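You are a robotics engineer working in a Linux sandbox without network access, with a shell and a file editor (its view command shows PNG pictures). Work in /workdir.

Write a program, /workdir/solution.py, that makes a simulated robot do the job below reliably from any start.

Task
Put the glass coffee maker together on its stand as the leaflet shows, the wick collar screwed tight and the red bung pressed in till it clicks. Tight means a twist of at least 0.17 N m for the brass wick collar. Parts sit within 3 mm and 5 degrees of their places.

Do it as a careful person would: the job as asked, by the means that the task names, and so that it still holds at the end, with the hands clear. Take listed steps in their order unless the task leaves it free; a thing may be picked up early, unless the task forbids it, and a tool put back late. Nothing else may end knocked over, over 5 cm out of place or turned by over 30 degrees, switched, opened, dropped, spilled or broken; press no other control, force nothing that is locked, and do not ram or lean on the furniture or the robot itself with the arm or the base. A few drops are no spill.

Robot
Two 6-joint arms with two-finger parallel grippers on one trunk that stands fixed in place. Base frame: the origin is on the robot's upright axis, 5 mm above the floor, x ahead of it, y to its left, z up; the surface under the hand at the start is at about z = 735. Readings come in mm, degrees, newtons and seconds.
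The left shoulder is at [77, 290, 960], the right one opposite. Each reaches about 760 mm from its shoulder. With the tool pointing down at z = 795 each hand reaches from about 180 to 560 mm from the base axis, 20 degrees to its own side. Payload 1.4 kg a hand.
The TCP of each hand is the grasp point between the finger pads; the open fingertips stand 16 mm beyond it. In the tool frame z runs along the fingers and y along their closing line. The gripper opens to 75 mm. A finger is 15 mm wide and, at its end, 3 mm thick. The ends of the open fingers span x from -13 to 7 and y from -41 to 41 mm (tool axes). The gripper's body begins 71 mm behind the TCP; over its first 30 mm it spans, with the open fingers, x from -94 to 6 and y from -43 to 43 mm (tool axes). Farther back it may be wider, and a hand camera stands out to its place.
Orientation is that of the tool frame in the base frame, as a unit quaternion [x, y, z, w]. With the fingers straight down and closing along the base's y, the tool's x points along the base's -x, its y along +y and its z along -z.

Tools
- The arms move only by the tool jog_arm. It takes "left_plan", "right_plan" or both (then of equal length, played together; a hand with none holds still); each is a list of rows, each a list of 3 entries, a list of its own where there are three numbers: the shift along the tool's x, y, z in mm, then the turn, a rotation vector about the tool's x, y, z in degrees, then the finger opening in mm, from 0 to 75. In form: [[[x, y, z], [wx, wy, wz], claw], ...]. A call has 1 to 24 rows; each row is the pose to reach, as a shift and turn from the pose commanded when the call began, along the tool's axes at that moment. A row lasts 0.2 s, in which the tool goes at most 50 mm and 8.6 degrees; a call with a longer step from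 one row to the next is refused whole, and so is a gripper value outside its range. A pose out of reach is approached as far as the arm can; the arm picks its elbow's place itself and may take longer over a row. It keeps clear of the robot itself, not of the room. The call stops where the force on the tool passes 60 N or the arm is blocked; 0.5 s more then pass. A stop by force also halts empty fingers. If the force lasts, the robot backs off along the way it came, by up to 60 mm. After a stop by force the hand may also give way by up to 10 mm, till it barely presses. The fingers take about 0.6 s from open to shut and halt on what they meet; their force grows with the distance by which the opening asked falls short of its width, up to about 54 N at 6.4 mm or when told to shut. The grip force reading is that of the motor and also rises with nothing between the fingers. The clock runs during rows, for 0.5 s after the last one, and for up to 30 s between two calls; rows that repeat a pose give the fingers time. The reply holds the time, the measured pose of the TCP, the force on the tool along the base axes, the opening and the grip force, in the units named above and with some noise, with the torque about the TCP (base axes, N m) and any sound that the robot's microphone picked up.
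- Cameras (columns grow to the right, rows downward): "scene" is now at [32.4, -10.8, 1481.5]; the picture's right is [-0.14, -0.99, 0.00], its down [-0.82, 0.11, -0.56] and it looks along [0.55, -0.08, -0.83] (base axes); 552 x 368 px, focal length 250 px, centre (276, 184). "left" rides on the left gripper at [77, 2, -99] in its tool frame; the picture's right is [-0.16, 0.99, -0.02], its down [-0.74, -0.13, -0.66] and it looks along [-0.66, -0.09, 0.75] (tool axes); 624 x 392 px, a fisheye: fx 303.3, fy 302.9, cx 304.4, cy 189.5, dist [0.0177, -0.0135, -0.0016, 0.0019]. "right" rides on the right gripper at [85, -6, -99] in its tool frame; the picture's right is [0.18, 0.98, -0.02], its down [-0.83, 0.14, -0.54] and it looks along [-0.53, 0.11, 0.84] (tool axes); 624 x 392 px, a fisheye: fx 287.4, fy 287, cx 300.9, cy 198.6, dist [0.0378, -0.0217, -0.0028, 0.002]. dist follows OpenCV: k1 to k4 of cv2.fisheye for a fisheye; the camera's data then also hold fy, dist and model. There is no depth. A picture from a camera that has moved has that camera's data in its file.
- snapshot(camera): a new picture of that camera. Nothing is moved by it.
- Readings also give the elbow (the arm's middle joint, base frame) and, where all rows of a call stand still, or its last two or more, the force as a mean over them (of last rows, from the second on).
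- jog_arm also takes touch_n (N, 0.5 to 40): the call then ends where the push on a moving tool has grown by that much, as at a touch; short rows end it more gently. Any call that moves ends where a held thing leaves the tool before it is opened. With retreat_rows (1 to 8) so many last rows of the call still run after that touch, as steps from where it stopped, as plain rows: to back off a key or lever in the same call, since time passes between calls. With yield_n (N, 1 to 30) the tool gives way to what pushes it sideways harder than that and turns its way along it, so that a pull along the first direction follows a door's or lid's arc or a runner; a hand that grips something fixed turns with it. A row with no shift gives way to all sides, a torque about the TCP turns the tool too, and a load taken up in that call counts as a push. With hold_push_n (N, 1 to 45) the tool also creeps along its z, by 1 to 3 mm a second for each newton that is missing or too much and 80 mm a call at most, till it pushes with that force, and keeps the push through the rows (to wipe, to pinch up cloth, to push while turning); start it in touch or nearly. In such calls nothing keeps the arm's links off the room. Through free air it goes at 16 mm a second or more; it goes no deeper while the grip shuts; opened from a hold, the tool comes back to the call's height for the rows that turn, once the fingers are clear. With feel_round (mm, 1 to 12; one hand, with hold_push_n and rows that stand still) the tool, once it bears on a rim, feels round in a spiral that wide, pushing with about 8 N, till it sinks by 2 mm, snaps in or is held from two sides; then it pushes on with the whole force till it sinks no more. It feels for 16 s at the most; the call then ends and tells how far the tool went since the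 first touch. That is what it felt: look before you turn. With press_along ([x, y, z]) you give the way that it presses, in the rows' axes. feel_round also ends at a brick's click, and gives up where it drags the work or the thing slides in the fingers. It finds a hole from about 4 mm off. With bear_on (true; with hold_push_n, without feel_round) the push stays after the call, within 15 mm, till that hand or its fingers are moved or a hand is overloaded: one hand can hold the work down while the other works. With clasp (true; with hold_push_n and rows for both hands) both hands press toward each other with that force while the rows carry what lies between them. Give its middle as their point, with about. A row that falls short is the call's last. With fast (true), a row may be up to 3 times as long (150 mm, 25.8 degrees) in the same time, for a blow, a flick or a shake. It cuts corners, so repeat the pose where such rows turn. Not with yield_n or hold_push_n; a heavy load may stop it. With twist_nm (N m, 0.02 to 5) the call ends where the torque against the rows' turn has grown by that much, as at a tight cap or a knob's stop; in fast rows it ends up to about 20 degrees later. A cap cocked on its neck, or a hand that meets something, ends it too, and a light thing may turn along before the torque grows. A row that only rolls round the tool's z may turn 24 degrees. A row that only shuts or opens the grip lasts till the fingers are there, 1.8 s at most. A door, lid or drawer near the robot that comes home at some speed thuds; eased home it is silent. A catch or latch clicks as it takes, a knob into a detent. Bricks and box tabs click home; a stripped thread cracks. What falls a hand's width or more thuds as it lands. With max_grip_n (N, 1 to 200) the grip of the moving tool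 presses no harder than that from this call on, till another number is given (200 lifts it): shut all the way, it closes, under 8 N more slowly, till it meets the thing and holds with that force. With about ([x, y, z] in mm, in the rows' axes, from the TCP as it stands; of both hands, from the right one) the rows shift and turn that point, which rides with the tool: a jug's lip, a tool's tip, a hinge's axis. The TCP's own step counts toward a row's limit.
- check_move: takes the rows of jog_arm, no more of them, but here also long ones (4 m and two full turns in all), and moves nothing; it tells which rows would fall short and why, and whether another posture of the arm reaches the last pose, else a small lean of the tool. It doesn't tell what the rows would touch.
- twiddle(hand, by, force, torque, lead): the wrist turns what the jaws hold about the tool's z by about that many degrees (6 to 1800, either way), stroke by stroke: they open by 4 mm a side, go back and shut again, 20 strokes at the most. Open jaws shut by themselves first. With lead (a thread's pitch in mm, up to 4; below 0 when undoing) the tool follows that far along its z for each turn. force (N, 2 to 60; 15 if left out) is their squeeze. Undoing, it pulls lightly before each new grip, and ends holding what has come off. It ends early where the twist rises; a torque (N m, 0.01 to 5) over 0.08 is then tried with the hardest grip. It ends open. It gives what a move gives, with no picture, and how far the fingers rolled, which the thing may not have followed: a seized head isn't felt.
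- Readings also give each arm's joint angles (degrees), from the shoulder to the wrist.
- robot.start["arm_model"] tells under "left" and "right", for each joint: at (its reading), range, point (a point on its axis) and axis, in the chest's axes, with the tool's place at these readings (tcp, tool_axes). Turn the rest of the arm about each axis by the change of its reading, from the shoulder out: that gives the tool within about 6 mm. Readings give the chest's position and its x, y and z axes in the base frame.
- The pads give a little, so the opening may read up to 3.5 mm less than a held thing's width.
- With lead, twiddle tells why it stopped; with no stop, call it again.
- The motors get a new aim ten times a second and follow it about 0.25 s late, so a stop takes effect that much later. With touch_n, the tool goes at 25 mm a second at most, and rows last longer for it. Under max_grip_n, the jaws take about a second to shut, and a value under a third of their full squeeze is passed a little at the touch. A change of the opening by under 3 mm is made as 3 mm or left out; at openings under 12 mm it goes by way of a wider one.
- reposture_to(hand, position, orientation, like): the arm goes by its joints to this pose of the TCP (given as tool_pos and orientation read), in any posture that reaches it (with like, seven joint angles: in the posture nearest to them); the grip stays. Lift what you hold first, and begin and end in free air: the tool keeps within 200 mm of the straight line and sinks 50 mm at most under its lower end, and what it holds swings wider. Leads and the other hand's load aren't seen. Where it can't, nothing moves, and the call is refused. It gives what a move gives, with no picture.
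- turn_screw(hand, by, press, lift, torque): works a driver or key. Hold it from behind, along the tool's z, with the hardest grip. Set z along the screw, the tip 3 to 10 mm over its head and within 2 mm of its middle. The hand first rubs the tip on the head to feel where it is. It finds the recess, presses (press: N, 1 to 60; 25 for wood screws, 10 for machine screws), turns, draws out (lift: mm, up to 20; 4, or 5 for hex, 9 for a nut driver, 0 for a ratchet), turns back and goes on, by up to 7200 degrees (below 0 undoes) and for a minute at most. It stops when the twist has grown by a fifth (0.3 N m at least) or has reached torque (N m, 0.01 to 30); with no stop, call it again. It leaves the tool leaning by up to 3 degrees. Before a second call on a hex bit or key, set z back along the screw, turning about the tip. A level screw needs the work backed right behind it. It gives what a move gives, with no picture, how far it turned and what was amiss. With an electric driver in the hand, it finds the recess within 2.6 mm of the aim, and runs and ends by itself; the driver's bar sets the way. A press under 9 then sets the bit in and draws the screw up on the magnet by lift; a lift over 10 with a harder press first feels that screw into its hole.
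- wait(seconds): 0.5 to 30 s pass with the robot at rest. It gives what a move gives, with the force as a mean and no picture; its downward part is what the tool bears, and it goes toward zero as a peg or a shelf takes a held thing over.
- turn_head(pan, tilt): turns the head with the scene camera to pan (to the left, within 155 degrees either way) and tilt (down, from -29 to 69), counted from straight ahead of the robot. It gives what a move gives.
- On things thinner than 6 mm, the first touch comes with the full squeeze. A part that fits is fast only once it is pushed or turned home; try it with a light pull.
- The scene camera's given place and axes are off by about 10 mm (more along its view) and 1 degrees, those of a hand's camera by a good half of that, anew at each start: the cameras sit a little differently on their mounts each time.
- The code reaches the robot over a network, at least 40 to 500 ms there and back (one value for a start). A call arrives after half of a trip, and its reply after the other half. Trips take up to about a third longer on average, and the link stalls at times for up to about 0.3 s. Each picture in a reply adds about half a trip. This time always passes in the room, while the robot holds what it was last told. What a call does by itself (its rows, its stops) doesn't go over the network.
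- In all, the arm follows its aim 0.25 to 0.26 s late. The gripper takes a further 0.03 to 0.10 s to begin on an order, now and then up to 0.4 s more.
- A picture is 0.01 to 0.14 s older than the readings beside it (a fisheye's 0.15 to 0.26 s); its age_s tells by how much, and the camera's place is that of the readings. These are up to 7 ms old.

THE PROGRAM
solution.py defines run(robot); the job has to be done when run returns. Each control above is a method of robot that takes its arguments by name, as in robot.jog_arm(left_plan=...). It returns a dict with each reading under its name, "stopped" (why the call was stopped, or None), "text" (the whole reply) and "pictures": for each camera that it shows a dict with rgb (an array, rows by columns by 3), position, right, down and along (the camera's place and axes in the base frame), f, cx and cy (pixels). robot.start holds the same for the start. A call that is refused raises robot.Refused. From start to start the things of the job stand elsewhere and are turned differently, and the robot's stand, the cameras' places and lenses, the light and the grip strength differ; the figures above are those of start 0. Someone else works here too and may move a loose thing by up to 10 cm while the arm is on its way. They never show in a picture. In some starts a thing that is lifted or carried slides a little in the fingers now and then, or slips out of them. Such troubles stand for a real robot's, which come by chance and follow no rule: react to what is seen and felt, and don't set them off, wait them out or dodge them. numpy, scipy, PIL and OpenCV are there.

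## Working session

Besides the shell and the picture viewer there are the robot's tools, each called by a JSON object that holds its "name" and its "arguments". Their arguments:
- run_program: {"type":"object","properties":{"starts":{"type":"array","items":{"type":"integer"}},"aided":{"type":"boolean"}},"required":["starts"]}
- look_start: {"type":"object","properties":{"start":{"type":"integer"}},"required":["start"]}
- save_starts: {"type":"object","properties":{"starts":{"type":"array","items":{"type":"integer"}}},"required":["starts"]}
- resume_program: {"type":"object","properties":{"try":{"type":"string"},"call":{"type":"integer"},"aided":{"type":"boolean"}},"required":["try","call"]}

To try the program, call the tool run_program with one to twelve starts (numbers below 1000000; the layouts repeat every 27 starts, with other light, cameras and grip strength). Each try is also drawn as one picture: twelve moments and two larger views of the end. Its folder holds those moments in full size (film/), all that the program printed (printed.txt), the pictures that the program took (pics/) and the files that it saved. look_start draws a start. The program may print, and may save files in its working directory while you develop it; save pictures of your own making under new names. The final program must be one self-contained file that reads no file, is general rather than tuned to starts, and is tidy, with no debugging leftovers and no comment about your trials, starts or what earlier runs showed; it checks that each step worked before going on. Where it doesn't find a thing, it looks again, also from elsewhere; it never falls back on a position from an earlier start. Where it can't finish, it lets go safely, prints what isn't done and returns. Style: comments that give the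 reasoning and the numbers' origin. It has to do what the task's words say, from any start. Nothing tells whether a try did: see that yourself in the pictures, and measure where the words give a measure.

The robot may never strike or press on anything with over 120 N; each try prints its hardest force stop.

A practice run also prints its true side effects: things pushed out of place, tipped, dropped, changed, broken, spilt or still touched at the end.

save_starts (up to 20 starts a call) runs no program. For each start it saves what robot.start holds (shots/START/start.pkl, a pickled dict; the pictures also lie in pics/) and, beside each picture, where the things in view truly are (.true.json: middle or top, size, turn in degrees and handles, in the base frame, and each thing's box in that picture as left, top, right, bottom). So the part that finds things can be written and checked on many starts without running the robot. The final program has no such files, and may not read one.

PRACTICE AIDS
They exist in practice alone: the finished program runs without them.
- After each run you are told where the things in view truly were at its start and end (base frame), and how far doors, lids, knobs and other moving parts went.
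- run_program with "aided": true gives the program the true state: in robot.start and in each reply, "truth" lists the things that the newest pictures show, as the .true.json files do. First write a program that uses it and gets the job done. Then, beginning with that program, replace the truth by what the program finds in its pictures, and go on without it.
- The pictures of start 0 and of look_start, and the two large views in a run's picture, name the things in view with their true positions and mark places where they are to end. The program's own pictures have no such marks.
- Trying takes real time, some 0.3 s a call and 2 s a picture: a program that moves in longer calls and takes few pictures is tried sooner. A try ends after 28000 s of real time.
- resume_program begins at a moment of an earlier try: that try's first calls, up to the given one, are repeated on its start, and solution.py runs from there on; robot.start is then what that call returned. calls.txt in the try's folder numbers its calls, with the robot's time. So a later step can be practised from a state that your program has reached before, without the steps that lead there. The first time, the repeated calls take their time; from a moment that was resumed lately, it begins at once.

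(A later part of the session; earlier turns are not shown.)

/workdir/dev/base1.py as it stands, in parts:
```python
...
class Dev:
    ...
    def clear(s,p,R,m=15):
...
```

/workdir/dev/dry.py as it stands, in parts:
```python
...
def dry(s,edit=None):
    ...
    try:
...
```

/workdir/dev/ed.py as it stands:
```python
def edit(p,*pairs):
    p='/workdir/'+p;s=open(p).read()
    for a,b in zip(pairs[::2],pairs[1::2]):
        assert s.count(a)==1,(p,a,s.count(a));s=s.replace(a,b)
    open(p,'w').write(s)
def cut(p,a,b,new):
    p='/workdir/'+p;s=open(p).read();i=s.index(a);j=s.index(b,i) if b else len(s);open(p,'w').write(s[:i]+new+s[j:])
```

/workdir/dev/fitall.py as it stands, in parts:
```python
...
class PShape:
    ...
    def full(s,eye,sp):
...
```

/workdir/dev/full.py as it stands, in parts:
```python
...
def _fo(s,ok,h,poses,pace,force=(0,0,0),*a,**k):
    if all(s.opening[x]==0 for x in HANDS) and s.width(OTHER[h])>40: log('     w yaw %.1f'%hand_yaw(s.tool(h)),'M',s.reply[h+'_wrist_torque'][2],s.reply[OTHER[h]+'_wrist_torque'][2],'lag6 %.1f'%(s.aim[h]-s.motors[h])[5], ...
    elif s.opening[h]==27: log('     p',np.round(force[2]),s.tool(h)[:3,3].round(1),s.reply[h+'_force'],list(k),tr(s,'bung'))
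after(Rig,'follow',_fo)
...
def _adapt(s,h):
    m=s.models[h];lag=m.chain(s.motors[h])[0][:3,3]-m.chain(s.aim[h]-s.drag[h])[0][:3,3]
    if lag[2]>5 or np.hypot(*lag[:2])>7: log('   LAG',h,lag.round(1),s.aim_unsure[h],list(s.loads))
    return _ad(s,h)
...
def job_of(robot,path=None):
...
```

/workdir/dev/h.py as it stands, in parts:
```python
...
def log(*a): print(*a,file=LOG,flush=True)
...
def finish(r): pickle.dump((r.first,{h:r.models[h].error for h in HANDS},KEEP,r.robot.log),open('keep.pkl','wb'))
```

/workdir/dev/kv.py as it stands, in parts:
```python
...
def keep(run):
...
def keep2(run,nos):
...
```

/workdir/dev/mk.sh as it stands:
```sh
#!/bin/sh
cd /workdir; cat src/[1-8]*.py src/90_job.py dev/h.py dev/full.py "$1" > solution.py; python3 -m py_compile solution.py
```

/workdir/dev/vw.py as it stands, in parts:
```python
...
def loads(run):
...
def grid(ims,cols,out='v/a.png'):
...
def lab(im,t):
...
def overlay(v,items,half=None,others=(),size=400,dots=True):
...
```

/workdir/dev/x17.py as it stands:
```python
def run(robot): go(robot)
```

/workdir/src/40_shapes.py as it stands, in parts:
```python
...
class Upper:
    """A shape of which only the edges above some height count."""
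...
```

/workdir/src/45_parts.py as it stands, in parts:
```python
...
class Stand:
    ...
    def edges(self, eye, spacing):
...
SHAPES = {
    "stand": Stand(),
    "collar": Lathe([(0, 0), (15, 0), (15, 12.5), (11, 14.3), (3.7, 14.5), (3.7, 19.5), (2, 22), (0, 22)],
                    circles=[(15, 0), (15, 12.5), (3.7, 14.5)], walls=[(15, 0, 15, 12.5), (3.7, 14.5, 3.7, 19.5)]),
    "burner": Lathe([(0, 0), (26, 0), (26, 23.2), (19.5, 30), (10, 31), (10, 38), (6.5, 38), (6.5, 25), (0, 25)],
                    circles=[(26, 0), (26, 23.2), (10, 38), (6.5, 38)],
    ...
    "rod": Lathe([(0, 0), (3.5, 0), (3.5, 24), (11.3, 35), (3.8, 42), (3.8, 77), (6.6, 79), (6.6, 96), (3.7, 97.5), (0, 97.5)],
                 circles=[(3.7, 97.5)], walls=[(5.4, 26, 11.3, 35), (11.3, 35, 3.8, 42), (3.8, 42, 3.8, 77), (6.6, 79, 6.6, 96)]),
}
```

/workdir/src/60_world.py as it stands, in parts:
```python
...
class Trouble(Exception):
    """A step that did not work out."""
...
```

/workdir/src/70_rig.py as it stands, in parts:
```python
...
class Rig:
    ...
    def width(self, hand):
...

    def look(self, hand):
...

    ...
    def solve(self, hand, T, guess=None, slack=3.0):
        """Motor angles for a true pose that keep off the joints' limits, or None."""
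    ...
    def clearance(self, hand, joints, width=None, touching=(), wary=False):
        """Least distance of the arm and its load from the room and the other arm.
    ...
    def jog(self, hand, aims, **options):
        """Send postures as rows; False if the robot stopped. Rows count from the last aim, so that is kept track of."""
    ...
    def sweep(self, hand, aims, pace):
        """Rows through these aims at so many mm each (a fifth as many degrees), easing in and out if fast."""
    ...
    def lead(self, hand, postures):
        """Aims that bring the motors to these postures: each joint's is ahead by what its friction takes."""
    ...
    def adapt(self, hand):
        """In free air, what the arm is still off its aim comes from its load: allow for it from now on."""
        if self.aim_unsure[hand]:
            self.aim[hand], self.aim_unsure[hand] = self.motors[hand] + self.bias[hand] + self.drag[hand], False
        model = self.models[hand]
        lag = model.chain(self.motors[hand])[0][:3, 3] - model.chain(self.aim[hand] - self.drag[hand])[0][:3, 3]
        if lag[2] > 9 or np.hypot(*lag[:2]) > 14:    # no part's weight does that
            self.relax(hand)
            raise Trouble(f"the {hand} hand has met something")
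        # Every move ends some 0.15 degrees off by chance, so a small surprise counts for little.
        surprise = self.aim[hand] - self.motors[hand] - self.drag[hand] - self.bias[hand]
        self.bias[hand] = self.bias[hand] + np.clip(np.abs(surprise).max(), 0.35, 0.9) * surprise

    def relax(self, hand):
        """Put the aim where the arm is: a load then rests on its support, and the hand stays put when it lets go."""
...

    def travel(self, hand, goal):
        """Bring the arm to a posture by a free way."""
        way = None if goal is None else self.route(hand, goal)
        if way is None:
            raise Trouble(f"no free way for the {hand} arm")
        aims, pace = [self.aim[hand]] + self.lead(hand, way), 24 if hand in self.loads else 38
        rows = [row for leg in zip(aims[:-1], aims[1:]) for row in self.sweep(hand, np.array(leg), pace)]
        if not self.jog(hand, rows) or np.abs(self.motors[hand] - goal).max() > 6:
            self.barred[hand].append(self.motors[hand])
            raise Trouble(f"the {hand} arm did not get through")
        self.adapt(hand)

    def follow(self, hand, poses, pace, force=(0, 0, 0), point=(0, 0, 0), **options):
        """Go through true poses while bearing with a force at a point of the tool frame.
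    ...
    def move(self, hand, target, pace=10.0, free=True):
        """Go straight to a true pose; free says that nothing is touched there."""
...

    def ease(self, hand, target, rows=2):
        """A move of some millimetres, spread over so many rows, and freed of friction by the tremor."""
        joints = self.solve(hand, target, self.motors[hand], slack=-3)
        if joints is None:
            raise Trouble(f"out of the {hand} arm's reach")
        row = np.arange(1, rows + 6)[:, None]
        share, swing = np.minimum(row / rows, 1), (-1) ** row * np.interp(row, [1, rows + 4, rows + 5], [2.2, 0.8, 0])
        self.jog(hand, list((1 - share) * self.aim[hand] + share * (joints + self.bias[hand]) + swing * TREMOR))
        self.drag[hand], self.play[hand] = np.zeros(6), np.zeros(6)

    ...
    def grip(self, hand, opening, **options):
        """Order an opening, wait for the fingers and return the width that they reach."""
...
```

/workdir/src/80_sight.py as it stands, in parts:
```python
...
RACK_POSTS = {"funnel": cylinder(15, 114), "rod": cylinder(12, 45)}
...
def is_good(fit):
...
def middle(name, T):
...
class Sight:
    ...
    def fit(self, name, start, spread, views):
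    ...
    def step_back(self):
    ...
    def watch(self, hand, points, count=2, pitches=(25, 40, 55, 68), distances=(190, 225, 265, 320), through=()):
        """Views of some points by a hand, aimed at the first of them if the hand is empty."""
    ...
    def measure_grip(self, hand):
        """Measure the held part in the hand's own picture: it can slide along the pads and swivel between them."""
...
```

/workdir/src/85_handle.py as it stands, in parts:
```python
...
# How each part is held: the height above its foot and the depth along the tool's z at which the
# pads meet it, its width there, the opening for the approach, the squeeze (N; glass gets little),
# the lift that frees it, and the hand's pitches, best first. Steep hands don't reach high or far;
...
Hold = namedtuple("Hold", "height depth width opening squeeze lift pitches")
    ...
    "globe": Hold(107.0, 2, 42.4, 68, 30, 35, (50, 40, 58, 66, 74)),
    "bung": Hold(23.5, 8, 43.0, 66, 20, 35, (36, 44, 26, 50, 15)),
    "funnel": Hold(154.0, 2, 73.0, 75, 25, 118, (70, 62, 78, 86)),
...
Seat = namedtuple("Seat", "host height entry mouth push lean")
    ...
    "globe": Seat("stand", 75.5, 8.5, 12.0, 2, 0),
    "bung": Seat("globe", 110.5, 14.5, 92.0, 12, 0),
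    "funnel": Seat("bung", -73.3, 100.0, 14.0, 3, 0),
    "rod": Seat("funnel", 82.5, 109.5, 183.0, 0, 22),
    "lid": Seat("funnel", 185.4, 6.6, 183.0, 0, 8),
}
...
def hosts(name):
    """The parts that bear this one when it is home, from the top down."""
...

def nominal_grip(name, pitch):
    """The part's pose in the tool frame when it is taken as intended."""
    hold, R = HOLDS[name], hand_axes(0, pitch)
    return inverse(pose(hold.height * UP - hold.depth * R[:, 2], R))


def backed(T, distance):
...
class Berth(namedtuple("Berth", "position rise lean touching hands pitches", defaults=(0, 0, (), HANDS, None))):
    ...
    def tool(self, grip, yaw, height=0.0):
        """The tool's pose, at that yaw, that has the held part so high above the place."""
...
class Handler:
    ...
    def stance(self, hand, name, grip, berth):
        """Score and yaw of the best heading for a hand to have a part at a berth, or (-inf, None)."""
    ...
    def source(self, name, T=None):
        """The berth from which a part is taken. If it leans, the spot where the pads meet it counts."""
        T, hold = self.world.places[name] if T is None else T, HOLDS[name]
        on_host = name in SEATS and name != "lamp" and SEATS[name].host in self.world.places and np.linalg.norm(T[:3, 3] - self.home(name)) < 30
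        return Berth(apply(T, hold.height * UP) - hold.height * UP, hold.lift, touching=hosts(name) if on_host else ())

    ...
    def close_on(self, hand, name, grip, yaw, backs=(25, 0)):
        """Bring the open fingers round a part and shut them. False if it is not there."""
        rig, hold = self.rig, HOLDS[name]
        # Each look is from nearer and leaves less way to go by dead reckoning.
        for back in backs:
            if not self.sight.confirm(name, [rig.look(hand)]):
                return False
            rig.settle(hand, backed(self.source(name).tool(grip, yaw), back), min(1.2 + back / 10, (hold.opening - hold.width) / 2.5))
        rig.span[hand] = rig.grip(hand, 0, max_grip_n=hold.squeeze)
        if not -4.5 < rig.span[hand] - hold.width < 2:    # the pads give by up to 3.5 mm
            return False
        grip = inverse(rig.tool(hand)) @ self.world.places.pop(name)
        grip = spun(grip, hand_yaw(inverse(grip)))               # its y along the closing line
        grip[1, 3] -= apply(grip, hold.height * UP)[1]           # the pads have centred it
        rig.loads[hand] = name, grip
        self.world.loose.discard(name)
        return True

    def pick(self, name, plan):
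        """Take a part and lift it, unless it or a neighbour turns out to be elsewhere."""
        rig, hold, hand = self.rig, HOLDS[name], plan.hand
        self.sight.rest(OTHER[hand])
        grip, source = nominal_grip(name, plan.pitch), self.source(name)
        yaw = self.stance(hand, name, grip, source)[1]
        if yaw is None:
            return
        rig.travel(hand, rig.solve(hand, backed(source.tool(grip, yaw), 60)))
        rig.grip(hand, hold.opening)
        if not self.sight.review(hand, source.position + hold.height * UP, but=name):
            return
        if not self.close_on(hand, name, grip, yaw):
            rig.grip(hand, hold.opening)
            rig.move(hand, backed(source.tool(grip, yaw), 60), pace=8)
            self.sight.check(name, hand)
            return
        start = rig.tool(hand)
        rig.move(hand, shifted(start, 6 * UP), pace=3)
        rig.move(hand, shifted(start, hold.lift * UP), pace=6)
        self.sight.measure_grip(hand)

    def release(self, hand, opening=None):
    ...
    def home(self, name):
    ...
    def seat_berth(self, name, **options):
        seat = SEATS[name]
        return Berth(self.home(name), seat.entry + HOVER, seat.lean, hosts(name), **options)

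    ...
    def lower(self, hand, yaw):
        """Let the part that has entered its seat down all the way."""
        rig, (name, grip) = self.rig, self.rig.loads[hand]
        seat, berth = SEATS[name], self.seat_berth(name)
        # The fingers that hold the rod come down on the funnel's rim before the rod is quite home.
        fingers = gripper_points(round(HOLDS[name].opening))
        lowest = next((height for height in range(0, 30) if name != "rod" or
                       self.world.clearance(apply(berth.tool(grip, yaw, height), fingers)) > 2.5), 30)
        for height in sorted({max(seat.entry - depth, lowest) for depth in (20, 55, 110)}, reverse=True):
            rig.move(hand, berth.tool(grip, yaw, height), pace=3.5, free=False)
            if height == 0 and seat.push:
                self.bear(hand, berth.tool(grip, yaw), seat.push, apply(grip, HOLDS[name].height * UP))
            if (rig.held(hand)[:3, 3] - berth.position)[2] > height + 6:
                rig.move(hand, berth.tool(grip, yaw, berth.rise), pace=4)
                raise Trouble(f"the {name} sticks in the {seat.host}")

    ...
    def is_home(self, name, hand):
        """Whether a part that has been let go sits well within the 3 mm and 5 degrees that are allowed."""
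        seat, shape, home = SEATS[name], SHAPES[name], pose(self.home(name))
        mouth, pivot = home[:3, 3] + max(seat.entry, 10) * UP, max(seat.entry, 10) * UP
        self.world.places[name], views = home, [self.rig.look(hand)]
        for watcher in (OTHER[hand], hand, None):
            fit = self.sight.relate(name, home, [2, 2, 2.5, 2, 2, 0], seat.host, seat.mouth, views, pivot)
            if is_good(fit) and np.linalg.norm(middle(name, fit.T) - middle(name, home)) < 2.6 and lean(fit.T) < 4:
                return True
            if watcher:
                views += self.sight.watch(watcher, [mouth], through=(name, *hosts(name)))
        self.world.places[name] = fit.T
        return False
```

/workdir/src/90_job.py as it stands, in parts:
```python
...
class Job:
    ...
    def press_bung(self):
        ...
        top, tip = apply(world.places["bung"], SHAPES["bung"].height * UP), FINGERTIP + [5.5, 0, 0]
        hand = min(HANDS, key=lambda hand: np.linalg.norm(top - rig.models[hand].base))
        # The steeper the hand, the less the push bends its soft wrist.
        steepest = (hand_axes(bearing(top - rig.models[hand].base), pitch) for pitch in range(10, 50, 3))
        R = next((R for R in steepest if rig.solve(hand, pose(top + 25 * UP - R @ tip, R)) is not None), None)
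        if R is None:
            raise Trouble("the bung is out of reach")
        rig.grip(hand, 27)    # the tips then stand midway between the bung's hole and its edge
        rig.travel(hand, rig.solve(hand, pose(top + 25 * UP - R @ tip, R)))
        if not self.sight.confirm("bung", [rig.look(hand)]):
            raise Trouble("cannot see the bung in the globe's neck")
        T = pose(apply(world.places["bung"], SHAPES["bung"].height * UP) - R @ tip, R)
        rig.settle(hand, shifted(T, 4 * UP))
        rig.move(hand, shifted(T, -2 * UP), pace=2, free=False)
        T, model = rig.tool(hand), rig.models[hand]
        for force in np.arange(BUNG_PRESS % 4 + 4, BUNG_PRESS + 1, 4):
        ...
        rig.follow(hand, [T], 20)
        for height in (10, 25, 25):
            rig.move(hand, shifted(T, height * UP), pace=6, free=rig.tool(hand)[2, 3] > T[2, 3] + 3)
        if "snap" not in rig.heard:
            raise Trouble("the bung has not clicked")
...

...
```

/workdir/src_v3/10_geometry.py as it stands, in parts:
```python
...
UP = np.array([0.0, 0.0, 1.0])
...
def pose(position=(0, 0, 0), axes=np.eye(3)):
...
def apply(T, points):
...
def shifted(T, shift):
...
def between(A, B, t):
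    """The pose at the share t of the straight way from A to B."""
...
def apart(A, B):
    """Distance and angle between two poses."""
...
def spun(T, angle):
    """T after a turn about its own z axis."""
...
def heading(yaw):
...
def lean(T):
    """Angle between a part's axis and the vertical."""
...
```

```bash
cd /workdir && cat > dev/sv.py <<'E'
# python3 dev/sv.py RUN view view ... : all fits in which these views take part
exec(open('dev/kv.py').read().split("if __name")[0])
nos=[int(a) for a in sys.argv[2:]];M,V,F,L=keep2(sys.argv[1],nos);ims=[]
for no in nos:
    last={f[1]:f for f in F if any(s[0]==no for s in f[7])}
    for n,f in last.items():
        _,n,level,start,spread,pivot,T,S=f;sh=SHAPES[n.strip('^')];sh2=Upper(sh,level) if level else sh
        if level: sh2.radius=sh.radius
        for k,fr,o in S:
            if k==no: ims.append(lab(overlay(V[no],[(sh2,fr@T)],1.6*sh.radius*300/np.linalg.norm(apply(fr@T,[0,0,sh.height])-V[no].T[:3,3]) if level and n!='^stand' else None,[(SHAPES[a],b) for a,b in o],320),f'{n} v{no}'))
grid(ims,4)
E
python3 dev/sv.py 033_start10 598 601 607 609
```

```text
(no output)
```

View /workdir/v/a.png

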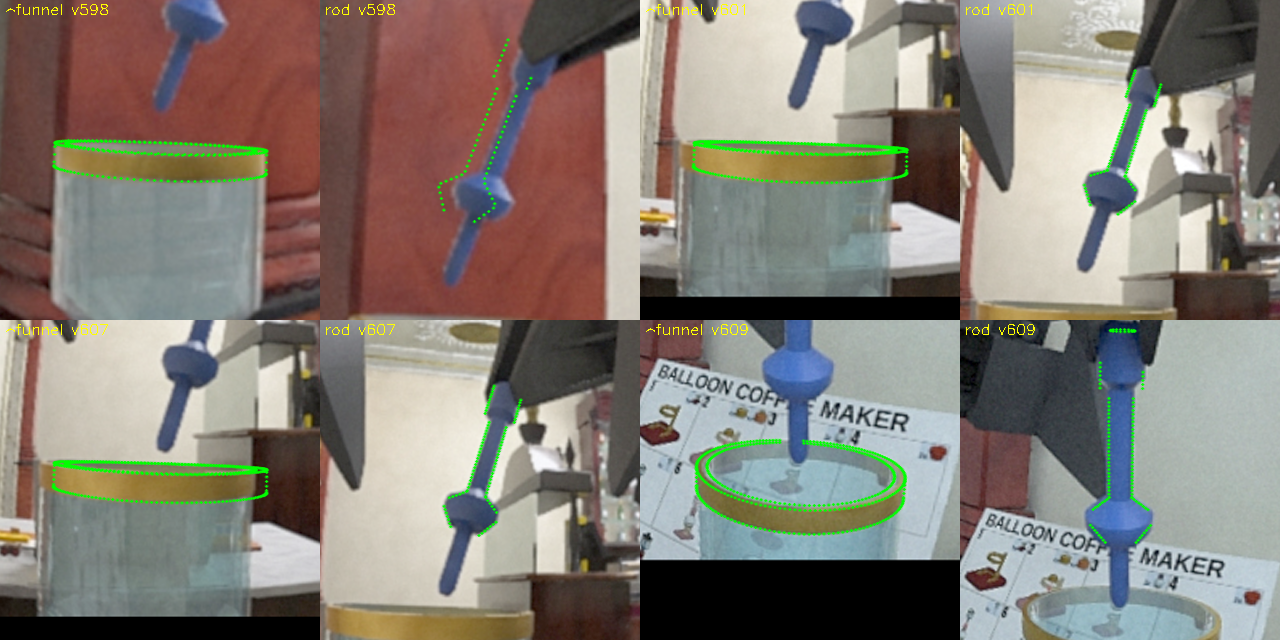

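```bash
cd /workdir && cp -r src src_v4 && python3 - <<'E'
exec(open('dev/ed.py').read())
edit('src/85_handle.py',
'''    "rod": Seat("funnel", 82.5, 109.5, 183.0, 0, 22),
    "lid": Seat("funnel", 185.4, 6.6, 183.0, 0, 8),''','''    "rod": Seat("funnel", 86.5, 105.5, 140.0, 0, 22),
    "lid": Seat("funnel", 185.4, 6.6, 140.0, 0, 8),''',
'''        start = rig.tool(hand)
        rig.move(hand, shifted(start, 6 * UP), pace=3)
        rig.move(hand, shifted(start, hold.lift * UP), pace=6)
        self.sight.measure_grip(hand)
''','''        rig.lift(hand, hold.lift)
        self.sight.measure_grip(hand)
''',
'''            if is_good(fit) and np.linalg.norm(middle(name, fit.T) - middle(name, home)) < 2.6 and lean(fit.T) < 4:
''','''            miss = np.maximum(middle(name, fit.T) - middle(name, home), [-np.inf, -np.inf, 0])    # it cannot be too deep
            if is_good(fit) and np.linalg.norm(miss) < 2.6 and lean(fit.T) < 4:
''',
'''                rig.move(hand, berth.tool(grip, yaw, berth.rise), pace=4)
''','''                rig.lift(hand, berth.tool(grip, yaw, berth.rise))
''')
edit('src/85_handle.py','rig.lift(hand, hold.lift)','rig.lift(hand, shifted(rig.tool(hand), hold.lift * UP))')
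edit('src/45_parts.py','''circles=[(3.7, 97.5)], walls=[(5.4, 26''','''circles=[(3.7, 97.5)],
                 walls=[(3.3, 3, 3.3, 23), (5.4, 26''')
edit('src/70_rig.py',
'''        if lag[2] > 9 or np.hypot(*lag[:2]) > 14:    # no part's weight does that
''','''        if lag[2] > 9 or np.hypot(*lag[:2]) > 14 - 0.7 * min(lag[2], 0):    # no part's weight does that
''',
'''        aims, pace = [self.aim[hand]] + self.lead(hand, way), 24 if hand in self.loads else 38
        rows = [row for leg in zip(aims[:-1], aims[1:]) for row in self.sweep(hand, np.array(leg), pace)]
        if not self.jog(hand, rows) or np.abs(self.motors[hand] - goal).max() > 6:
            self.barred[hand].append(self.motors[hand])
            raise Trouble(f"the {hand} arm did not get through")
        self.adapt(hand)
''','''        for postures in (way, [goal]):    # once more if the load has turned out to be other than allowed for
            aims, pace = [self.aim[hand]] + self.lead(hand, postures), 24 if hand in self.loads else 38
            if not self.jog(hand, [row for leg in zip(aims[:-1], aims[1:]) for row in self.sweep(hand, np.array(leg), pace)]):
                break
            self.adapt(hand)
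            if np.abs(self.motors[hand] - goal).max() < 4:
                return
        self.barred[hand].append(self.motors[hand])
        raise Trouble(f"the {hand} arm did not get through")
''',
'''    def ease(self, hand, target, rows=2):''','''    def lift(self, hand, target):
        """Raise the held part to a pose of the tool, pulling along its axis with just the force that it takes.

        A wrist that is left to sag under that force drags the part along, or jams it in its seat.
        """
        start, point = self.tool(hand), apply(self.loads[hand][1], SHAPES[self.loads[hand][0]].height / 2 * UP)
        height, risen, short, force = max(target[2, 3] - start[2, 3], 4), 0.0, np.inf, 0.0
        for _ in range(40):
            goal = min(risen + (4 if short > 2.5 else 20), height)
            self.follow(hand, [between(start, target, goal / height)], 5, force * UP, point)
            risen = self.tool(hand)[2, 3] - start[2, 3]
            if risen > height - 3:
                return self.adapt(hand)
            short = goal - risen
            force = min(force + np.clip(short / 5, -1, 1), 20)    # the arm gives about 5 mm a newton
        self.relax(hand)
        raise Trouble(f"the {self.loads[hand][0]} does not come up")

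    def ease(self, hand, target, rows=2):''')
edit('src/90_job.py',
'''        for height in (10, 25, 25):
            rig.move(hand, shifted(T, height * UP), pace=6, free=rig.tool(hand)[2, 3] > T[2, 3] + 3)
''','''        for share in (0.4, 1, 1):
            rig.move(hand, between(T, above, share), pace=6, free=rig.tool(hand)[2, 3] > T[2, 3] + 3)
''',
'''        rig.travel(hand, rig.solve(hand, pose(top + 25 * UP - R @ tip, R)))
''','''        above = pose(top + 25 * UP - R @ tip, R)
        rig.travel(hand, rig.solve(hand, above))
''')
s=open('dev/full.py').read()
s=s.replace("    elif s.opening[h]==27:","    elif pace==5 and a: log('     lift F %.1f'%force[2],(s.tool(h)-poses[-1])[:3,3].round(1),'z %.0f'%s.tool(h)[2,3],'ang %.1f'%apart(s.tool(h),poses[-1])[1])\n    elif s.opening[h]==27:")
s=s.replace("if lag[2]>5 or np.hypot(*lag[:2])>7:","if lag[2]>5 or np.hypot(*lag[:2])>7-0.5*min(lag[2],0):")
open('dev/full.py','w').write(s)
E
cat > dev/x18.py <<'E'
def run(robot):
    j=job_of(robot,'/workdir/runs/033_start28/state_step3.pkl');r=j.rig;H=j.handler
    try:
        j.sight.step_back();h='right';name='bung';grip=nominal_grip(name,50);src=H.source(name);yaw=H.stance(h,name,grip,src)[1]
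        r.travel(h,r.solve(h,backed(src.tool(grip,yaw),60)));r.grip(h,66)
        H.close_on(h,name,grip,yaw);r.look(h)
        j.sight.watch('left',[src.position+20*UP],through=('bung',))
        for f in (5,10,30):
            r.grip(h,60);log(f,r.grip(h,0,max_grip_n=f));r.look(h);r.look('left');log(r.width(h))
        r.grip(h,66)
    finally: finish(r)
E
sh dev/mk.sh dev/x18.py
```

```text
(no output)
```

{"name": "resume_program", "arguments": {"try": "033_start28", "call": 370, "aided": true}}

```text
start 28: the program ran to its end; ended at 836 s after 36 calls; force stops 0; side effects: none; picture: runs/034_start28/film.png
truly, at the start (base frame, mm): coffee maker stand middle [501.0, -148.0, 783.0], turned -115.0 degrees; copper spirit burner middle [388.0, 40.0, 757.0], turned -111.0 degrees; glass globe middle [562.0, 204.0, 800.0], turned -55.0 degrees; glass funnel middle [561.0, -427.0, 849.0], turned -97.0 degrees; blue filter rod middle [571.0, -337.0, 804.0], turned -97.0 degrees; black funnel lid middle [360.0, -328.0, 755.0], turned -87.0 degrees; brass wick collar middle [464.0, 143.0, 749.0], turned -80.0 degrees; red rubber bung middle [602.0, -64.0, 751.0], turned -120.0 degrees
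truly, at the end (base frame, mm): coffee maker stand middle [501.0, -148.0, 783.0], turned -115.0 degrees; copper spirit burner middle [513.0, -153.0, 771.0], turned -130.0 degrees; glass globe middle [512.0, -154.0, 876.0], turned -90.0 degrees; glass funnel middle [560.0, -427.0, 849.0], turned -94.0 degrees; blue filter rod middle [571.0, -337.0, 804.0], turned -97.0 degrees; black funnel lid middle [360.0, -328.0, 755.0], turned -87.0 degrees; brass wick collar middle [513.0, -153.0, 793.0], turned -102.0 degrees; red rubber bung middle [603.0, -65.0, 751.0], turned -117.0 degrees; leaflet middle [803.0, 151.0, 871.0], turned -94.0 degrees
```

```bash
cd /workdir && cat runs/034_start28/dbg.txt; python3 - <<'E'
exec(open('dev/kv.py').read().split("if __name")[0])
M,V,F,L=keep('034_start28');T=F[-1][6]
grid([lab(overlay(v,[(SHAPES['bung'],T)],2.2*22*300/np.linalg.norm(T[:3,3]-v.T[:3,3]),size=320,dots=False),n) for n,v in V.items()][:8],4)
E
```

```text
374 783s >close_on right bung -36.11261117333491
     fit bung     [376] d [ 0.9 -1.9 -0.7] rot [-0.  0.  0.] share 0.97 n 230
     fit bung     [379] d [ 0.   0.6 -0.1] rot [0. 0. 0.] share 0.89 n 281
   closed False 34.6 | true [602.0, -65.0] foot 738.0 tilt 0
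383 798s >watch left
5 40.7
40.7
10 38.8
38.8
30 31.2
31.2
```

View /workdir/v/a.png

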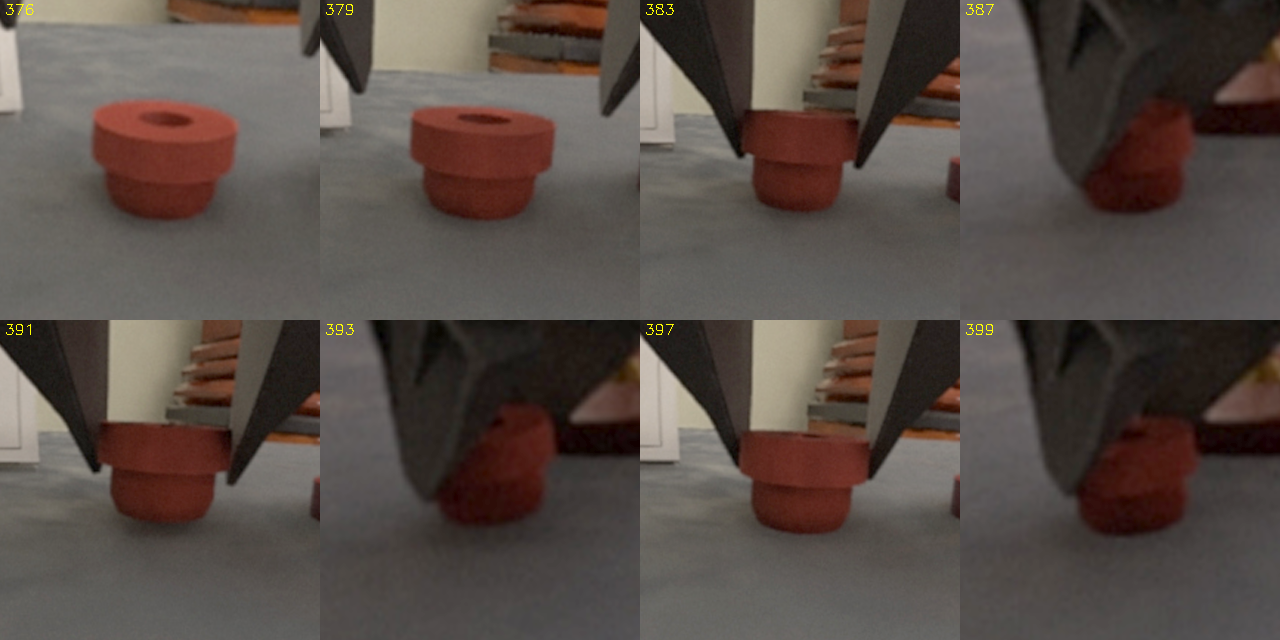

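```bash
cd /workdir && python3 - <<'E'
exec(open('dev/ed.py').read())
edit('src/85_handle.py',
'''"bung": Hold(23.5, 8, 43.0, 66, 20, 35,''','''"bung": Hold(23.5, 8, 43.0, 66, 9, 35,''',
'''(N; glass gets little),''','''(N; glass and rubber get little),''',
'''        if not -4.5 < rig.span[hand] - hold.width < 2:    # the pads give by up to 3.5 mm
''','''        if not (-12 if name == "bung" else -4.5) < rig.span[hand] - hold.width < 2:    # the pads give by up to 3.5 mm, rubber more
''',
'''Seat("globe", 110.5, 14.5, 92.0, 12, 0)''','''Seat("globe", 110.5, 14.5, 92.0, 7, 0)''')
E
cat dev/dryall.sh; cat dev/dry.py; sh dev/mk.sh dev/x17.py; time python3 dev/dry.py 0 | tail -5; nproc
```

```text
cd /workdir; V=1 OMP_NUM_THREADS=1 python3 dev/dry.py 0 1 2 3 4 5 6 > v/d1.txt & V=1 OMP_NUM_THREADS=1 python3 dev/dry.py 7 8 9 10 11 12 13 > v/d2.txt; wait; cat v/d1.txt v/d2.txt
exec(open('/workdir/dev/vw.py').read())
import traceback
STIFFNESS=STIFFNESS*1e9;FRICTION=FRICTION*0;TREMOR=TREMOR*0;BACKLASH=BACKLASH*0
class Stub:
    def __init__(s,r,h): s.hands={h:r.tool(h) for h in HANDS};s.loads={};s.name=h
def fit_shape(shape,start,*a,**k): return Fit(start,0.8,100)
Sight.sighting=lambda s,v,n,f=BASE:(v,f,[])
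VERB=os.environ.get('V')
def job_for(s,edit=None):
    st=pickle.load(open(glob.glob(f'runs/01[45]_start{s}')[0]+'/survey.pkl','rb'))[0];E,places,table,clutter=pickle.load(open(f'dev/w{s}.pkl','rb'))
    j=Job(type('R0',(),dict(start=st)));r=j.rig;w=j.world;r.reply=dict(r.reply);r.n=0;r.looks=0;r.rows=0
    for h in HANDS: r.models[h].error[:]=E[h];r.motors[h]=r.aim[h]=r.solve(h,hand_pose(h,*REST))
    w.table=table;w.places={k:v.copy() for k,v in places.items()};w.loose=set(places)-{'funnel','rod'};w.clutter=None if clutter is None else cKDTree(getattr(clutter,'data',clutter))
    if edit: edit(w)
    w.slots={n:w.places[n] for n in RACK_POSTS}
    feet={name:np.r_[w.places[name][:2,3],w.table] for name in RACK_POSTS}
    w.fixtures=[(RACK_POSTS[name],pose(foot)) for name,foot in feet.items()]+[(RACK_BOARD,pose(foot)) for foot in np.linspace(*feet.values(),3)]
    def jog(h,aims,**o):
        r.n+=1;r.rows+=len(aims);r.motors[h]=r.aim[h]=aims[-1];r.reply[h+'_wrist_torque']=[0,0,1];return True
    def grip(h,o,**k):
        r.opening[h]=float(o);wd=o
        if o==0:
            tip=apply(r.tool(h),[0,0,6]);near=[n for n,T in w.places.items() if n in HOLDS and np.linalg.norm(apply(T,HOLDS[n].height*UP)-tip)<8]
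            wd=HOLDS[near[0]].width if near else 52 if OTHER[h] in r.loads else 0
        r.reply[h+'_width']=wd;r.n+=1;return wd
    def look(h): r.looks+=1;return Stub(r,h)
    r.jog,r.grip,r.look,r.call=jog,grip,look,lambda *a,**k:r.reply;r.heard='snap'
    return j
NOTES=[]
def note(cls,n,f):
    g=getattr(cls,n)
    def k(s,*a,**kw):
        out=g(s,*a,**kw);t=f(s,out,*a,**kw)
        if t: NOTES.append(t)
        return out
    setattr(cls,n,k)
note(Handler,'pick',lambda s,o,n,p:f'{n}:{p.hand[0]}{p.pitch}({p.score:.0f})')
note(Handler,'put',lambda s,o,h,p:f'put{p[0]:.0f},{p[1]:.0f}')
note(Job,'push_stance',lambda s,o,d:f'push:{o[0][0]}')
note(Sight,'watch',lambda s,o,h,p,count=2,*a,**k:f'w{len(o)}' if len(o)<count else '')
note(Handler,'release',lambda s,o,h:(f'drop{(s.world.places["rod"][2,3]-s.home("rod")[2]):.0f}' if 'rod' in s.world.places and s.world.places['rod'][2,3]>s.world.table+100 and 'lid' in s.world.loose else ''))
_ex=Rig.explore
def ex(*a):
    t=time.time();w=_ex(*a);NOTES.append(f'RRT{w and len(w)}/{time.time()-t:.1f}s');return w
Rig.explore=staticmethod(ex)
_route=Rig.route
def route(s,h,goal):
    w=_route(s,h,goal)
    if w is None and VERB:
        M=s.models[h]
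        for q in (s.motors[h],goal): T=M.true_chain(q)[0];print('  noway',h,q.round(),T[:3,3].round(),'room %.1f'%s.clearance(h,q),s.width(h),list(s.loads.values())[0][0] if s.loads else '')
        print('  ',{k:v[:2,3].round().tolist() for k,v in s.world.places.items()},s.tool(OTHER[h])[:3,3].round())
    return w
Rig.route=route
def dry(s,edit=None):
    j=job_for(s,edit);NOTES.clear();t=time.time();w=j.world;P=w.places['stand']
    try:
        for text,step in j.steps()[1:]: step()
    except Exception as e:
        NOTES.append('FAIL '+text+': '+repr(e))
        if not isinstance(e,Trouble) or VERB: print(' < '.join(f'{f.name}:{f.lineno}' for f in traceback.extract_tb(e.__traceback__)[::-1]))
    print(s,P[:2,3].round(),round(bearing(P[:3,0])),f'{time.time()-t:.0f}s calls {j.rig.n} rows {j.rig.rows} looks {j.rig.looks}',*NOTES,flush=True)
if __name__=='__main__':
    for s in sys.argv[1:]: dry(int(s))
0 [ 537. -137.] 22 82s calls 249 rows 2012 looks 108 burner:r38(31) put350,260 collar:l15(32) put330,180 collar:l0(33) put350,-100 lamp:r50(27) push:r globe:l50(34) bung:r36(34) funnel:r70(34) rod:r44(34) drop1 lid:r44(34) FAIL Putting the lid on: Trouble('no hand can bring the lid to its place')
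2
real	1m22.641s
user	1m22.721s
sys	0m0.072s
```

```bash
cd /workdir && cat v/d1.txt v/d2.txt | cut -c1-230; grep -n "fetch lid" -A12 runs/033_start0/dbg.txt | cut -c1-140 | grep -v fit
```

```text
workplace:52 < start_collar:55 < screw_collar:181 < dry:58
0 [ 537. -137.] 22 5s calls 13 rows 97 looks 9 burner:r38(31) put350,260 FAIL Screwing the wick collar tight: Trouble('no room to screw the collar on')
1 [ 509. -149.] -25 32s calls 220 rows 1906 looks 95 collar:l0(33) put350,-60 lamp:r50(24) push:l globe:l50(34) bung:l50(23) funnel:r70(34) rod:r44(34) drop10 lid:r44(31)
2 [533. -97.] 33 32s calls 220 rows 1906 looks 95 collar:l0(14) put370,-40 lamp:r50(25) push:r globe:l50(34) bung:r36(34) funnel:r70(34) rod:r44(34) drop10 lid:r44(33)
3 [507.  11.] -18 32s calls 220 rows 1917 looks 95 collar:l0(24) put330,40 lamp:l50(27) push:l globe:l50(34) bung:l36(34) funnel:r70(34) rod:r44(34) drop10 lid:l44(34)
4 [492.  -1.] 33 33s calls 234 rows 1976 looks 104 burner:l25(33) put390,220 collar:l0(34) put330,-80 lamp:r50(27) push:r globe:l50(34) bung:l36(34) funnel:r70(34) rod:r44(34) drop10 lid:r44(34)
5 [497. -99.] -10 37s calls 234 rows 2030 looks 104 burner:l25(33) put350,240 collar:l0(32) put330,-40 lamp:r50(23) push:l globe:l50(34) RRT5/2.8s bung:r36(34) funnel:r70(34) rod:r44(34) drop10 lid:r44(32)
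6 [517.   2.] -4 32s calls 220 rows 1928 looks 95 collar:l0(34) put330,0 lamp:l50(25) push:l globe:l50(34) bung:l36(34) funnel:r70(34) rod:r44(34) drop10 lid:l44(34)
7 [513. -68.] 32 33s calls 234 rows 2020 looks 104 collar:l15(32) put330,80 collar:l0(34) put330,-40 lamp:r50(26) push:r globe:l50(34) bung:r36(34) funnel:r70(34) rod:r44(34) drop10 lid:r44(34)
8 [ 498. -109.] 37 39s calls 234 rows 2070 looks 102 burner:l25(34) put450,260 collar:l0(24) put330,-60 lamp:r50(27) push:r globe:l50(34) RRT6/2.2s bung:r36(34) funnel:r70(34) rod:r44(34) drop10 lid:r44(32)
9 [491.  14.] -15 33s calls 221 rows 1955 looks 95 collar:l0(31) put330,80 lamp:l50(22) push:l globe:l50(34) bung:r36(33) funnel:r70(34) rod:r44(34) drop10 lid:l44(34)
10 [485. -18.] -19 40s calls 247 rows 2153 looks 113 burner:l12(32) put350,300 collar:l42(10) put330,80 collar:l0(34) put330,60 lamp:l50(26) push:l globe:l50(34) bung:r36(34) funnel:r70(34) rod:r44(34) drop10 lid:r44(34)
11 [490.  59.] 10 40s calls 250 rows 2147 looks 113 burner:l25(32) put390,180 collar:l15(26) put330,120 collar:l0(34) put330,0 lamp:r50(25) push:l globe:l50(34) bung:r36(34) funnel:r70(34) rod:r44(34) drop10 lid:l44(34)
12 [518. -33.] -16 34s calls 234 rows 2021 looks 104 burner:l25(33) put410,180 collar:l0(28) put350,20 lamp:r50(23) push:l globe:l50(34) bung:r36(34) funnel:r70(34) rod:r44(34) drop10 lid:r44(34)
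13 [479.  95.] -7 32s calls 220 rows 1931 looks 95 collar:l0(32) put330,-20 lamp:l50(25) push:l globe:l50(34) bung:l36(34) funnel:r70(34) rod:r44(34) drop10 lid:l44(34)
374:576 1189s >fetch lid [ 535.4 -137.6 1029.8]
375-577 1194s >pick lid Plan(score=34.0, hand='right', pitch=44)
376-580 1203s >review right [393.  114.  756.5]
377-580 1203s >close_on right lid 51.190749305890435
380-   closed True 20.9 | true [392.0, 116.0] foot 735.0 tilt 0
381-591 1223s >measure_grip right
384-   grip True [396.1 112.2 766.8] lean 0.2 | true [392.0, 114.0] foot 770.0 tilt 0
385-593 1224s >insert right
386-593 1224s >bring right [ 535.4 -137.6 1029.8]
```

```bash
cd /workdir && python3 - <<'E'
exec(open('dev/ed.py').read())
edit('src/85_handle.py',
'''def nominal_grip(name, pitch):''','''def neighbours(name):
    """The parts that this one comes near when it is home."""
    return hosts(name) + ("rod",) * (name == "lid")


def nominal_grip(name, pitch):''',
'touching=hosts(name) if on_host else ())','touching=neighbours(name) if on_host else ())',
'seat.lean, hosts(name), **options)','seat.lean, neighbours(name), **options)')
E
cat > dev/dry2.py <<'E'
exec(open('/workdir/dev/dry.py').read().split("if __name__")[0])
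def shake(seed):
    def f(w):
        g=np.random.default_rng(seed)
        names=['stand'] if seed%2==0 else list(g.choice(sorted(w.loose-{'stand'}),3,replace=False))
        for n in names:
            for _ in range(200):
                T=spun(shifted(w.places[n],g.uniform(50,100)*heading(g.uniform(0,360))),g.uniform(-20,20))
                P=apply(T,SHAPES[n].edges(np.array([0,0,500.]),8)[0])
                if w.clearance(P,ignore=('table',n))>8 and P[:,0].min()>262 and min(np.linalg.norm(P[:,:2]-w.places[k][:2,3],axis=1).min() for k in RACK_POSTS)>45: w.places[n]=T;MOVED.append(f'{n}@{T[0,3]:.0f},{T[1,3]:.0f}');break
    return f
MOVED=[]
if __name__=='__main__':
  for seed in map(int,sys.argv[1:]):
    MOVED.clear();print('seed',seed,end=' ');dry(seed//2%14,shake(seed));print('     ',*MOVED,flush=True)
E
sh dev/mk.sh dev/x17.py; V=1 OMP_NUM_THREADS=1 python3 dev/dry.py 0 | tail -5; (V=1 OMP_NUM_THREADS=1 nohup python3 dev/dry2.py $(seq 0 55) > v/d3.txt 2>&1 &) 
```

```text
0 [ 537. -137.] 22 31s calls 260 rows 2130 looks 115 burner:r38(31) put350,260 collar:l15(32) put330,180 collar:l0(33) put350,-100 lamp:r50(27) push:r globe:l50(34) bung:r36(34) funnel:r70(34) rod:r44(34) drop1 lid:r44(34)
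```

{"name": "run_program", "arguments": {"starts": [28,31,27,29,30,32,33,34,35,36,37,38], "aided": true}}

```text
start 28: the simulator could not run this start; take another

start 31: the program ran to its end; ended at 1109 s after 605 calls; force stops 0; side effects: none; picture: runs/035_start31/film.png
truly, at the start (base frame, mm): coffee maker stand middle [480.0, -8.0, 780.0], turned -58.0 degrees; copper spirit burner middle [454.0, 107.0, 754.0], turned -67.0 degrees; glass globe middle [517.0, 309.0, 798.0], turned -75.0 degrees; glass funnel middle [562.0, -292.0, 846.0], turned -88.0 degrees; blue filter rod middle [560.0, -202.0, 801.0], turned -88.0 degrees; black funnel lid middle [452.0, -258.0, 753.0], turned -101.0 degrees; brass wick collar middle [358.0, 131.0, 746.0], turned -67.0 degrees; red rubber bung middle [529.0, 179.0, 749.0], turned -65.0 degrees
truly, at the end (base frame, mm): coffee maker stand middle [480.0, -8.0, 780.0], turned -58.0 degrees; copper spirit burner middle [492.0, -1.0, 768.0], turned 107.0 degrees; glass globe middle [491.0, -1.0, 874.0], turned -111.0 degrees; glass funnel middle [490.0, -2.0, 944.0], turned -50.0 degrees; blue filter rod middle [490.0, -2.0, 984.0], turned -69.0 degrees; black funnel lid middle [491.0, -1.0, 1051.0], turned -73.0 degrees; brass wick collar middle [492.0, -1.0, 790.0], turned 96.0 degrees; red rubber bung middle [491.0, -1.0, 935.0], turned -86.0 degrees

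start 27: the simulator could not run this start; take another

start 29: the simulator could not run this start; take another

start 30: the simulator could not run this start; take another

start 32: the simulator could not run this start; take another

start 33: the simulator could not run this start; take another

start 34: the program ran to its end; ended at 1313 s after 650 calls; force stops 0; side effects: none; picture: runs/035_start34/film.png
truly, at the start (base frame, mm): coffee maker stand middle [498.0, -82.0, 792.0], turned -59.0 degrees; copper spirit burner middle [416.0, 115.0, 766.0], turned -83.0 degrees; glass globe middle [513.0, 250.0, 810.0], turned -100.0 degrees; glass funnel middle [538.0, -354.0, 858.0], turned -93.0 degrees; blue filter rod middle [543.0, -264.0, 813.0], turned -93.0 degrees; black funnel lid middle [423.0, -255.0, 765.0], turned -85.0 degrees; brass wick collar middle [517.0, 70.0, 758.0], turned -120.0 degrees; red rubber bung middle [362.0, 202.0, 761.0], turned -90.0 degrees
truly, at the end (base frame, mm): coffee maker stand middle [498.0, -82.0, 792.0], turned -59.0 degrees; copper spirit burner middle [509.0, -76.0, 780.0], turned 122.0 degrees; glass globe middle [509.0, -75.0, 886.0], turned -135.0 degrees; glass funnel middle [509.0, -75.0, 957.0], turned -60.0 degrees; blue filter rod middle [508.0, -75.0, 996.0], turned -66.0 degrees; black funnel lid middle [508.0, -75.0, 1063.0], turned -65.0 degrees; brass wick collar middle [509.0, -76.0, 803.0], turned 85.0 degrees; red rubber bung middle [509.0, -75.0, 947.0], turned -114.0 degrees
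Sliding the burner under the ring: the lamp slipped out of the right hand

start 35: the simulator could not run this start; take another

start 36: the program ran to its end; ended at 1119 s after 578 calls; force stops 0; side effects: none; picture: runs/035_start36/film.png
truly, at the start (base frame, mm): coffee maker stand middle [491.0, 20.0, 783.0], turned -105.0 degrees; copper spirit burner middle [344.0, 127.0, 757.0], turned -74.0 degrees; glass globe middle [453.0, 251.0, 800.0], turned -52.0 degrees; glass funnel middle [564.0, -293.0, 849.0], turned -86.0 degrees; blue filter rod middle [558.0, -203.0, 804.0], turned -86.0 degrees; black funnel lid middle [457.0, -199.0, 755.0], turned -103.0 degrees; brass wick collar middle [525.0, 160.0, 749.0], turned -111.0 degrees; red rubber bung middle [276.0, 246.0, 751.0], turned -104.0 degrees; leaflet middle [758.0, 215.0, 870.0], turned -88.0 degrees
truly, at the end (base frame, mm): coffee maker stand middle [491.0, 20.0, 783.0], turned -105.0 degrees; copper spirit burner middle [500.0, 17.0, 771.0], turned -134.0 degrees; glass globe middle [503.0, 17.0, 876.0], turned -79.0 degrees; glass funnel middle [503.0, 17.0, 947.0], turned -51.0 degrees; blue filter rod middle [503.0, 18.0, 986.0], turned -60.0 degrees; black funnel lid middle [503.0, 18.0, 1053.0], turned -84.0 degrees; brass wick collar middle [500.0, 17.0, 793.0], turned 129.0 degrees; red rubber bung middle [503.0, 17.0, 937.0], turned -151.0 degrees

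start 37: the simulator could not run this start; take another

start 38: the simulator could not run this start; take another
```

```bash
cd /workdir; uptime; free -m; df -h /workdir | tail -1; du -sh runs; ls runs | grep 035; ls runs/035_start28; pgrep -af dry2; cut -c1-260 v/d3.txt | grep -B3 -A1 FAIL | head -70; grep -c seed v/d3.txt
```

```text
 10:55:54 up  3:49,  0 users,  load average: 0.07, 0.04, 1.17
               total        used        free      shared  buff/cache   available
Mem:            3984         281        3785          13          84        3703
Swap:              0           0           0
/dev/vda        252G  4.6G   77G   6% /
3.2G	runs
035_start27
035_start28
035_start29
035_start30
035_start31
035_start32
035_start33
035_start34
035_start35
035_start36
035_start37
035_start38
dbg.txt
pics
printed.txt
solution.py
seed 1 0 [ 537. -137.] 22 29s calls 245 rows 2021 looks 106 burner:l38(29) put370,240 collar:l0(33) put350,-100 lamp:r50(27) push:r globe:l50(34) bung:r36(34) funnel:r70(34) rod:r44(34) drop1 lid:r44(34)
      collar@464,122 burner@329,-280 globe@534,264
seed 2 stopover:131 < fetch:230 < assemble:271 < <lambda>:378 < dry:58
1 [490. -89.] -13 67s calls 125 rows 1149 looks 54 collar:l0(33) put330,0 lamp:l50(25) push:l globe:l50(34) FAIL Setting the bung into the globe: Trouble('no hand can bring the bung to its place')
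      stand@490,-89
--
seed 19 9 [491.  14.] -15 31s calls 231 rows 1969 looks 89 collar:l0(31) put330,80 lamp:l50(22) push:l globe:l50(34) bung:r36(33) funnel:r70(34) rod:r44(34) drop1 lid:l44(34)
      globe@422,298 burner@336,71 lid@358,-224
seed 20 stopover:131 < fetch:225 < place_lamp:207 < slide_lamp:247 < dry:58
10 [423.  -2.] -34 22s calls 103 rows 882 looks 43 burner:l12(32) put350,300 collar:l42(10) put470,180 collar:l0(34) FAIL Sliding the burner under the ring: Trouble('no hand can bring the lamp to its place')
      stand@423,-2
--
seed 47 9 [491.  14.] -15 35s calls 245 rows 2048 looks 102 collar:l15(32) put330,40 collar:l0(34) put330,80 lamp:l50(22) push:l globe:l50(34) bung:r36(34) funnel:r70(34) rod:r44(34) drop1 lid:r44(34)
      collar@567,146 bung@302,197 lid@444,-261
seed 48 stopover:131 < fetch:225 < place_lamp:207 < slide_lamp:247 < dry:58
10 [428. -57.] -19 25s calls 103 rows 892 looks 43 burner:l12(32) put350,300 collar:l42(10) put330,80 collar:l0(34) FAIL Sliding the burner under the ring: Trouble('no hand can bring the lamp to its place')
      stand@428,-57
56
```

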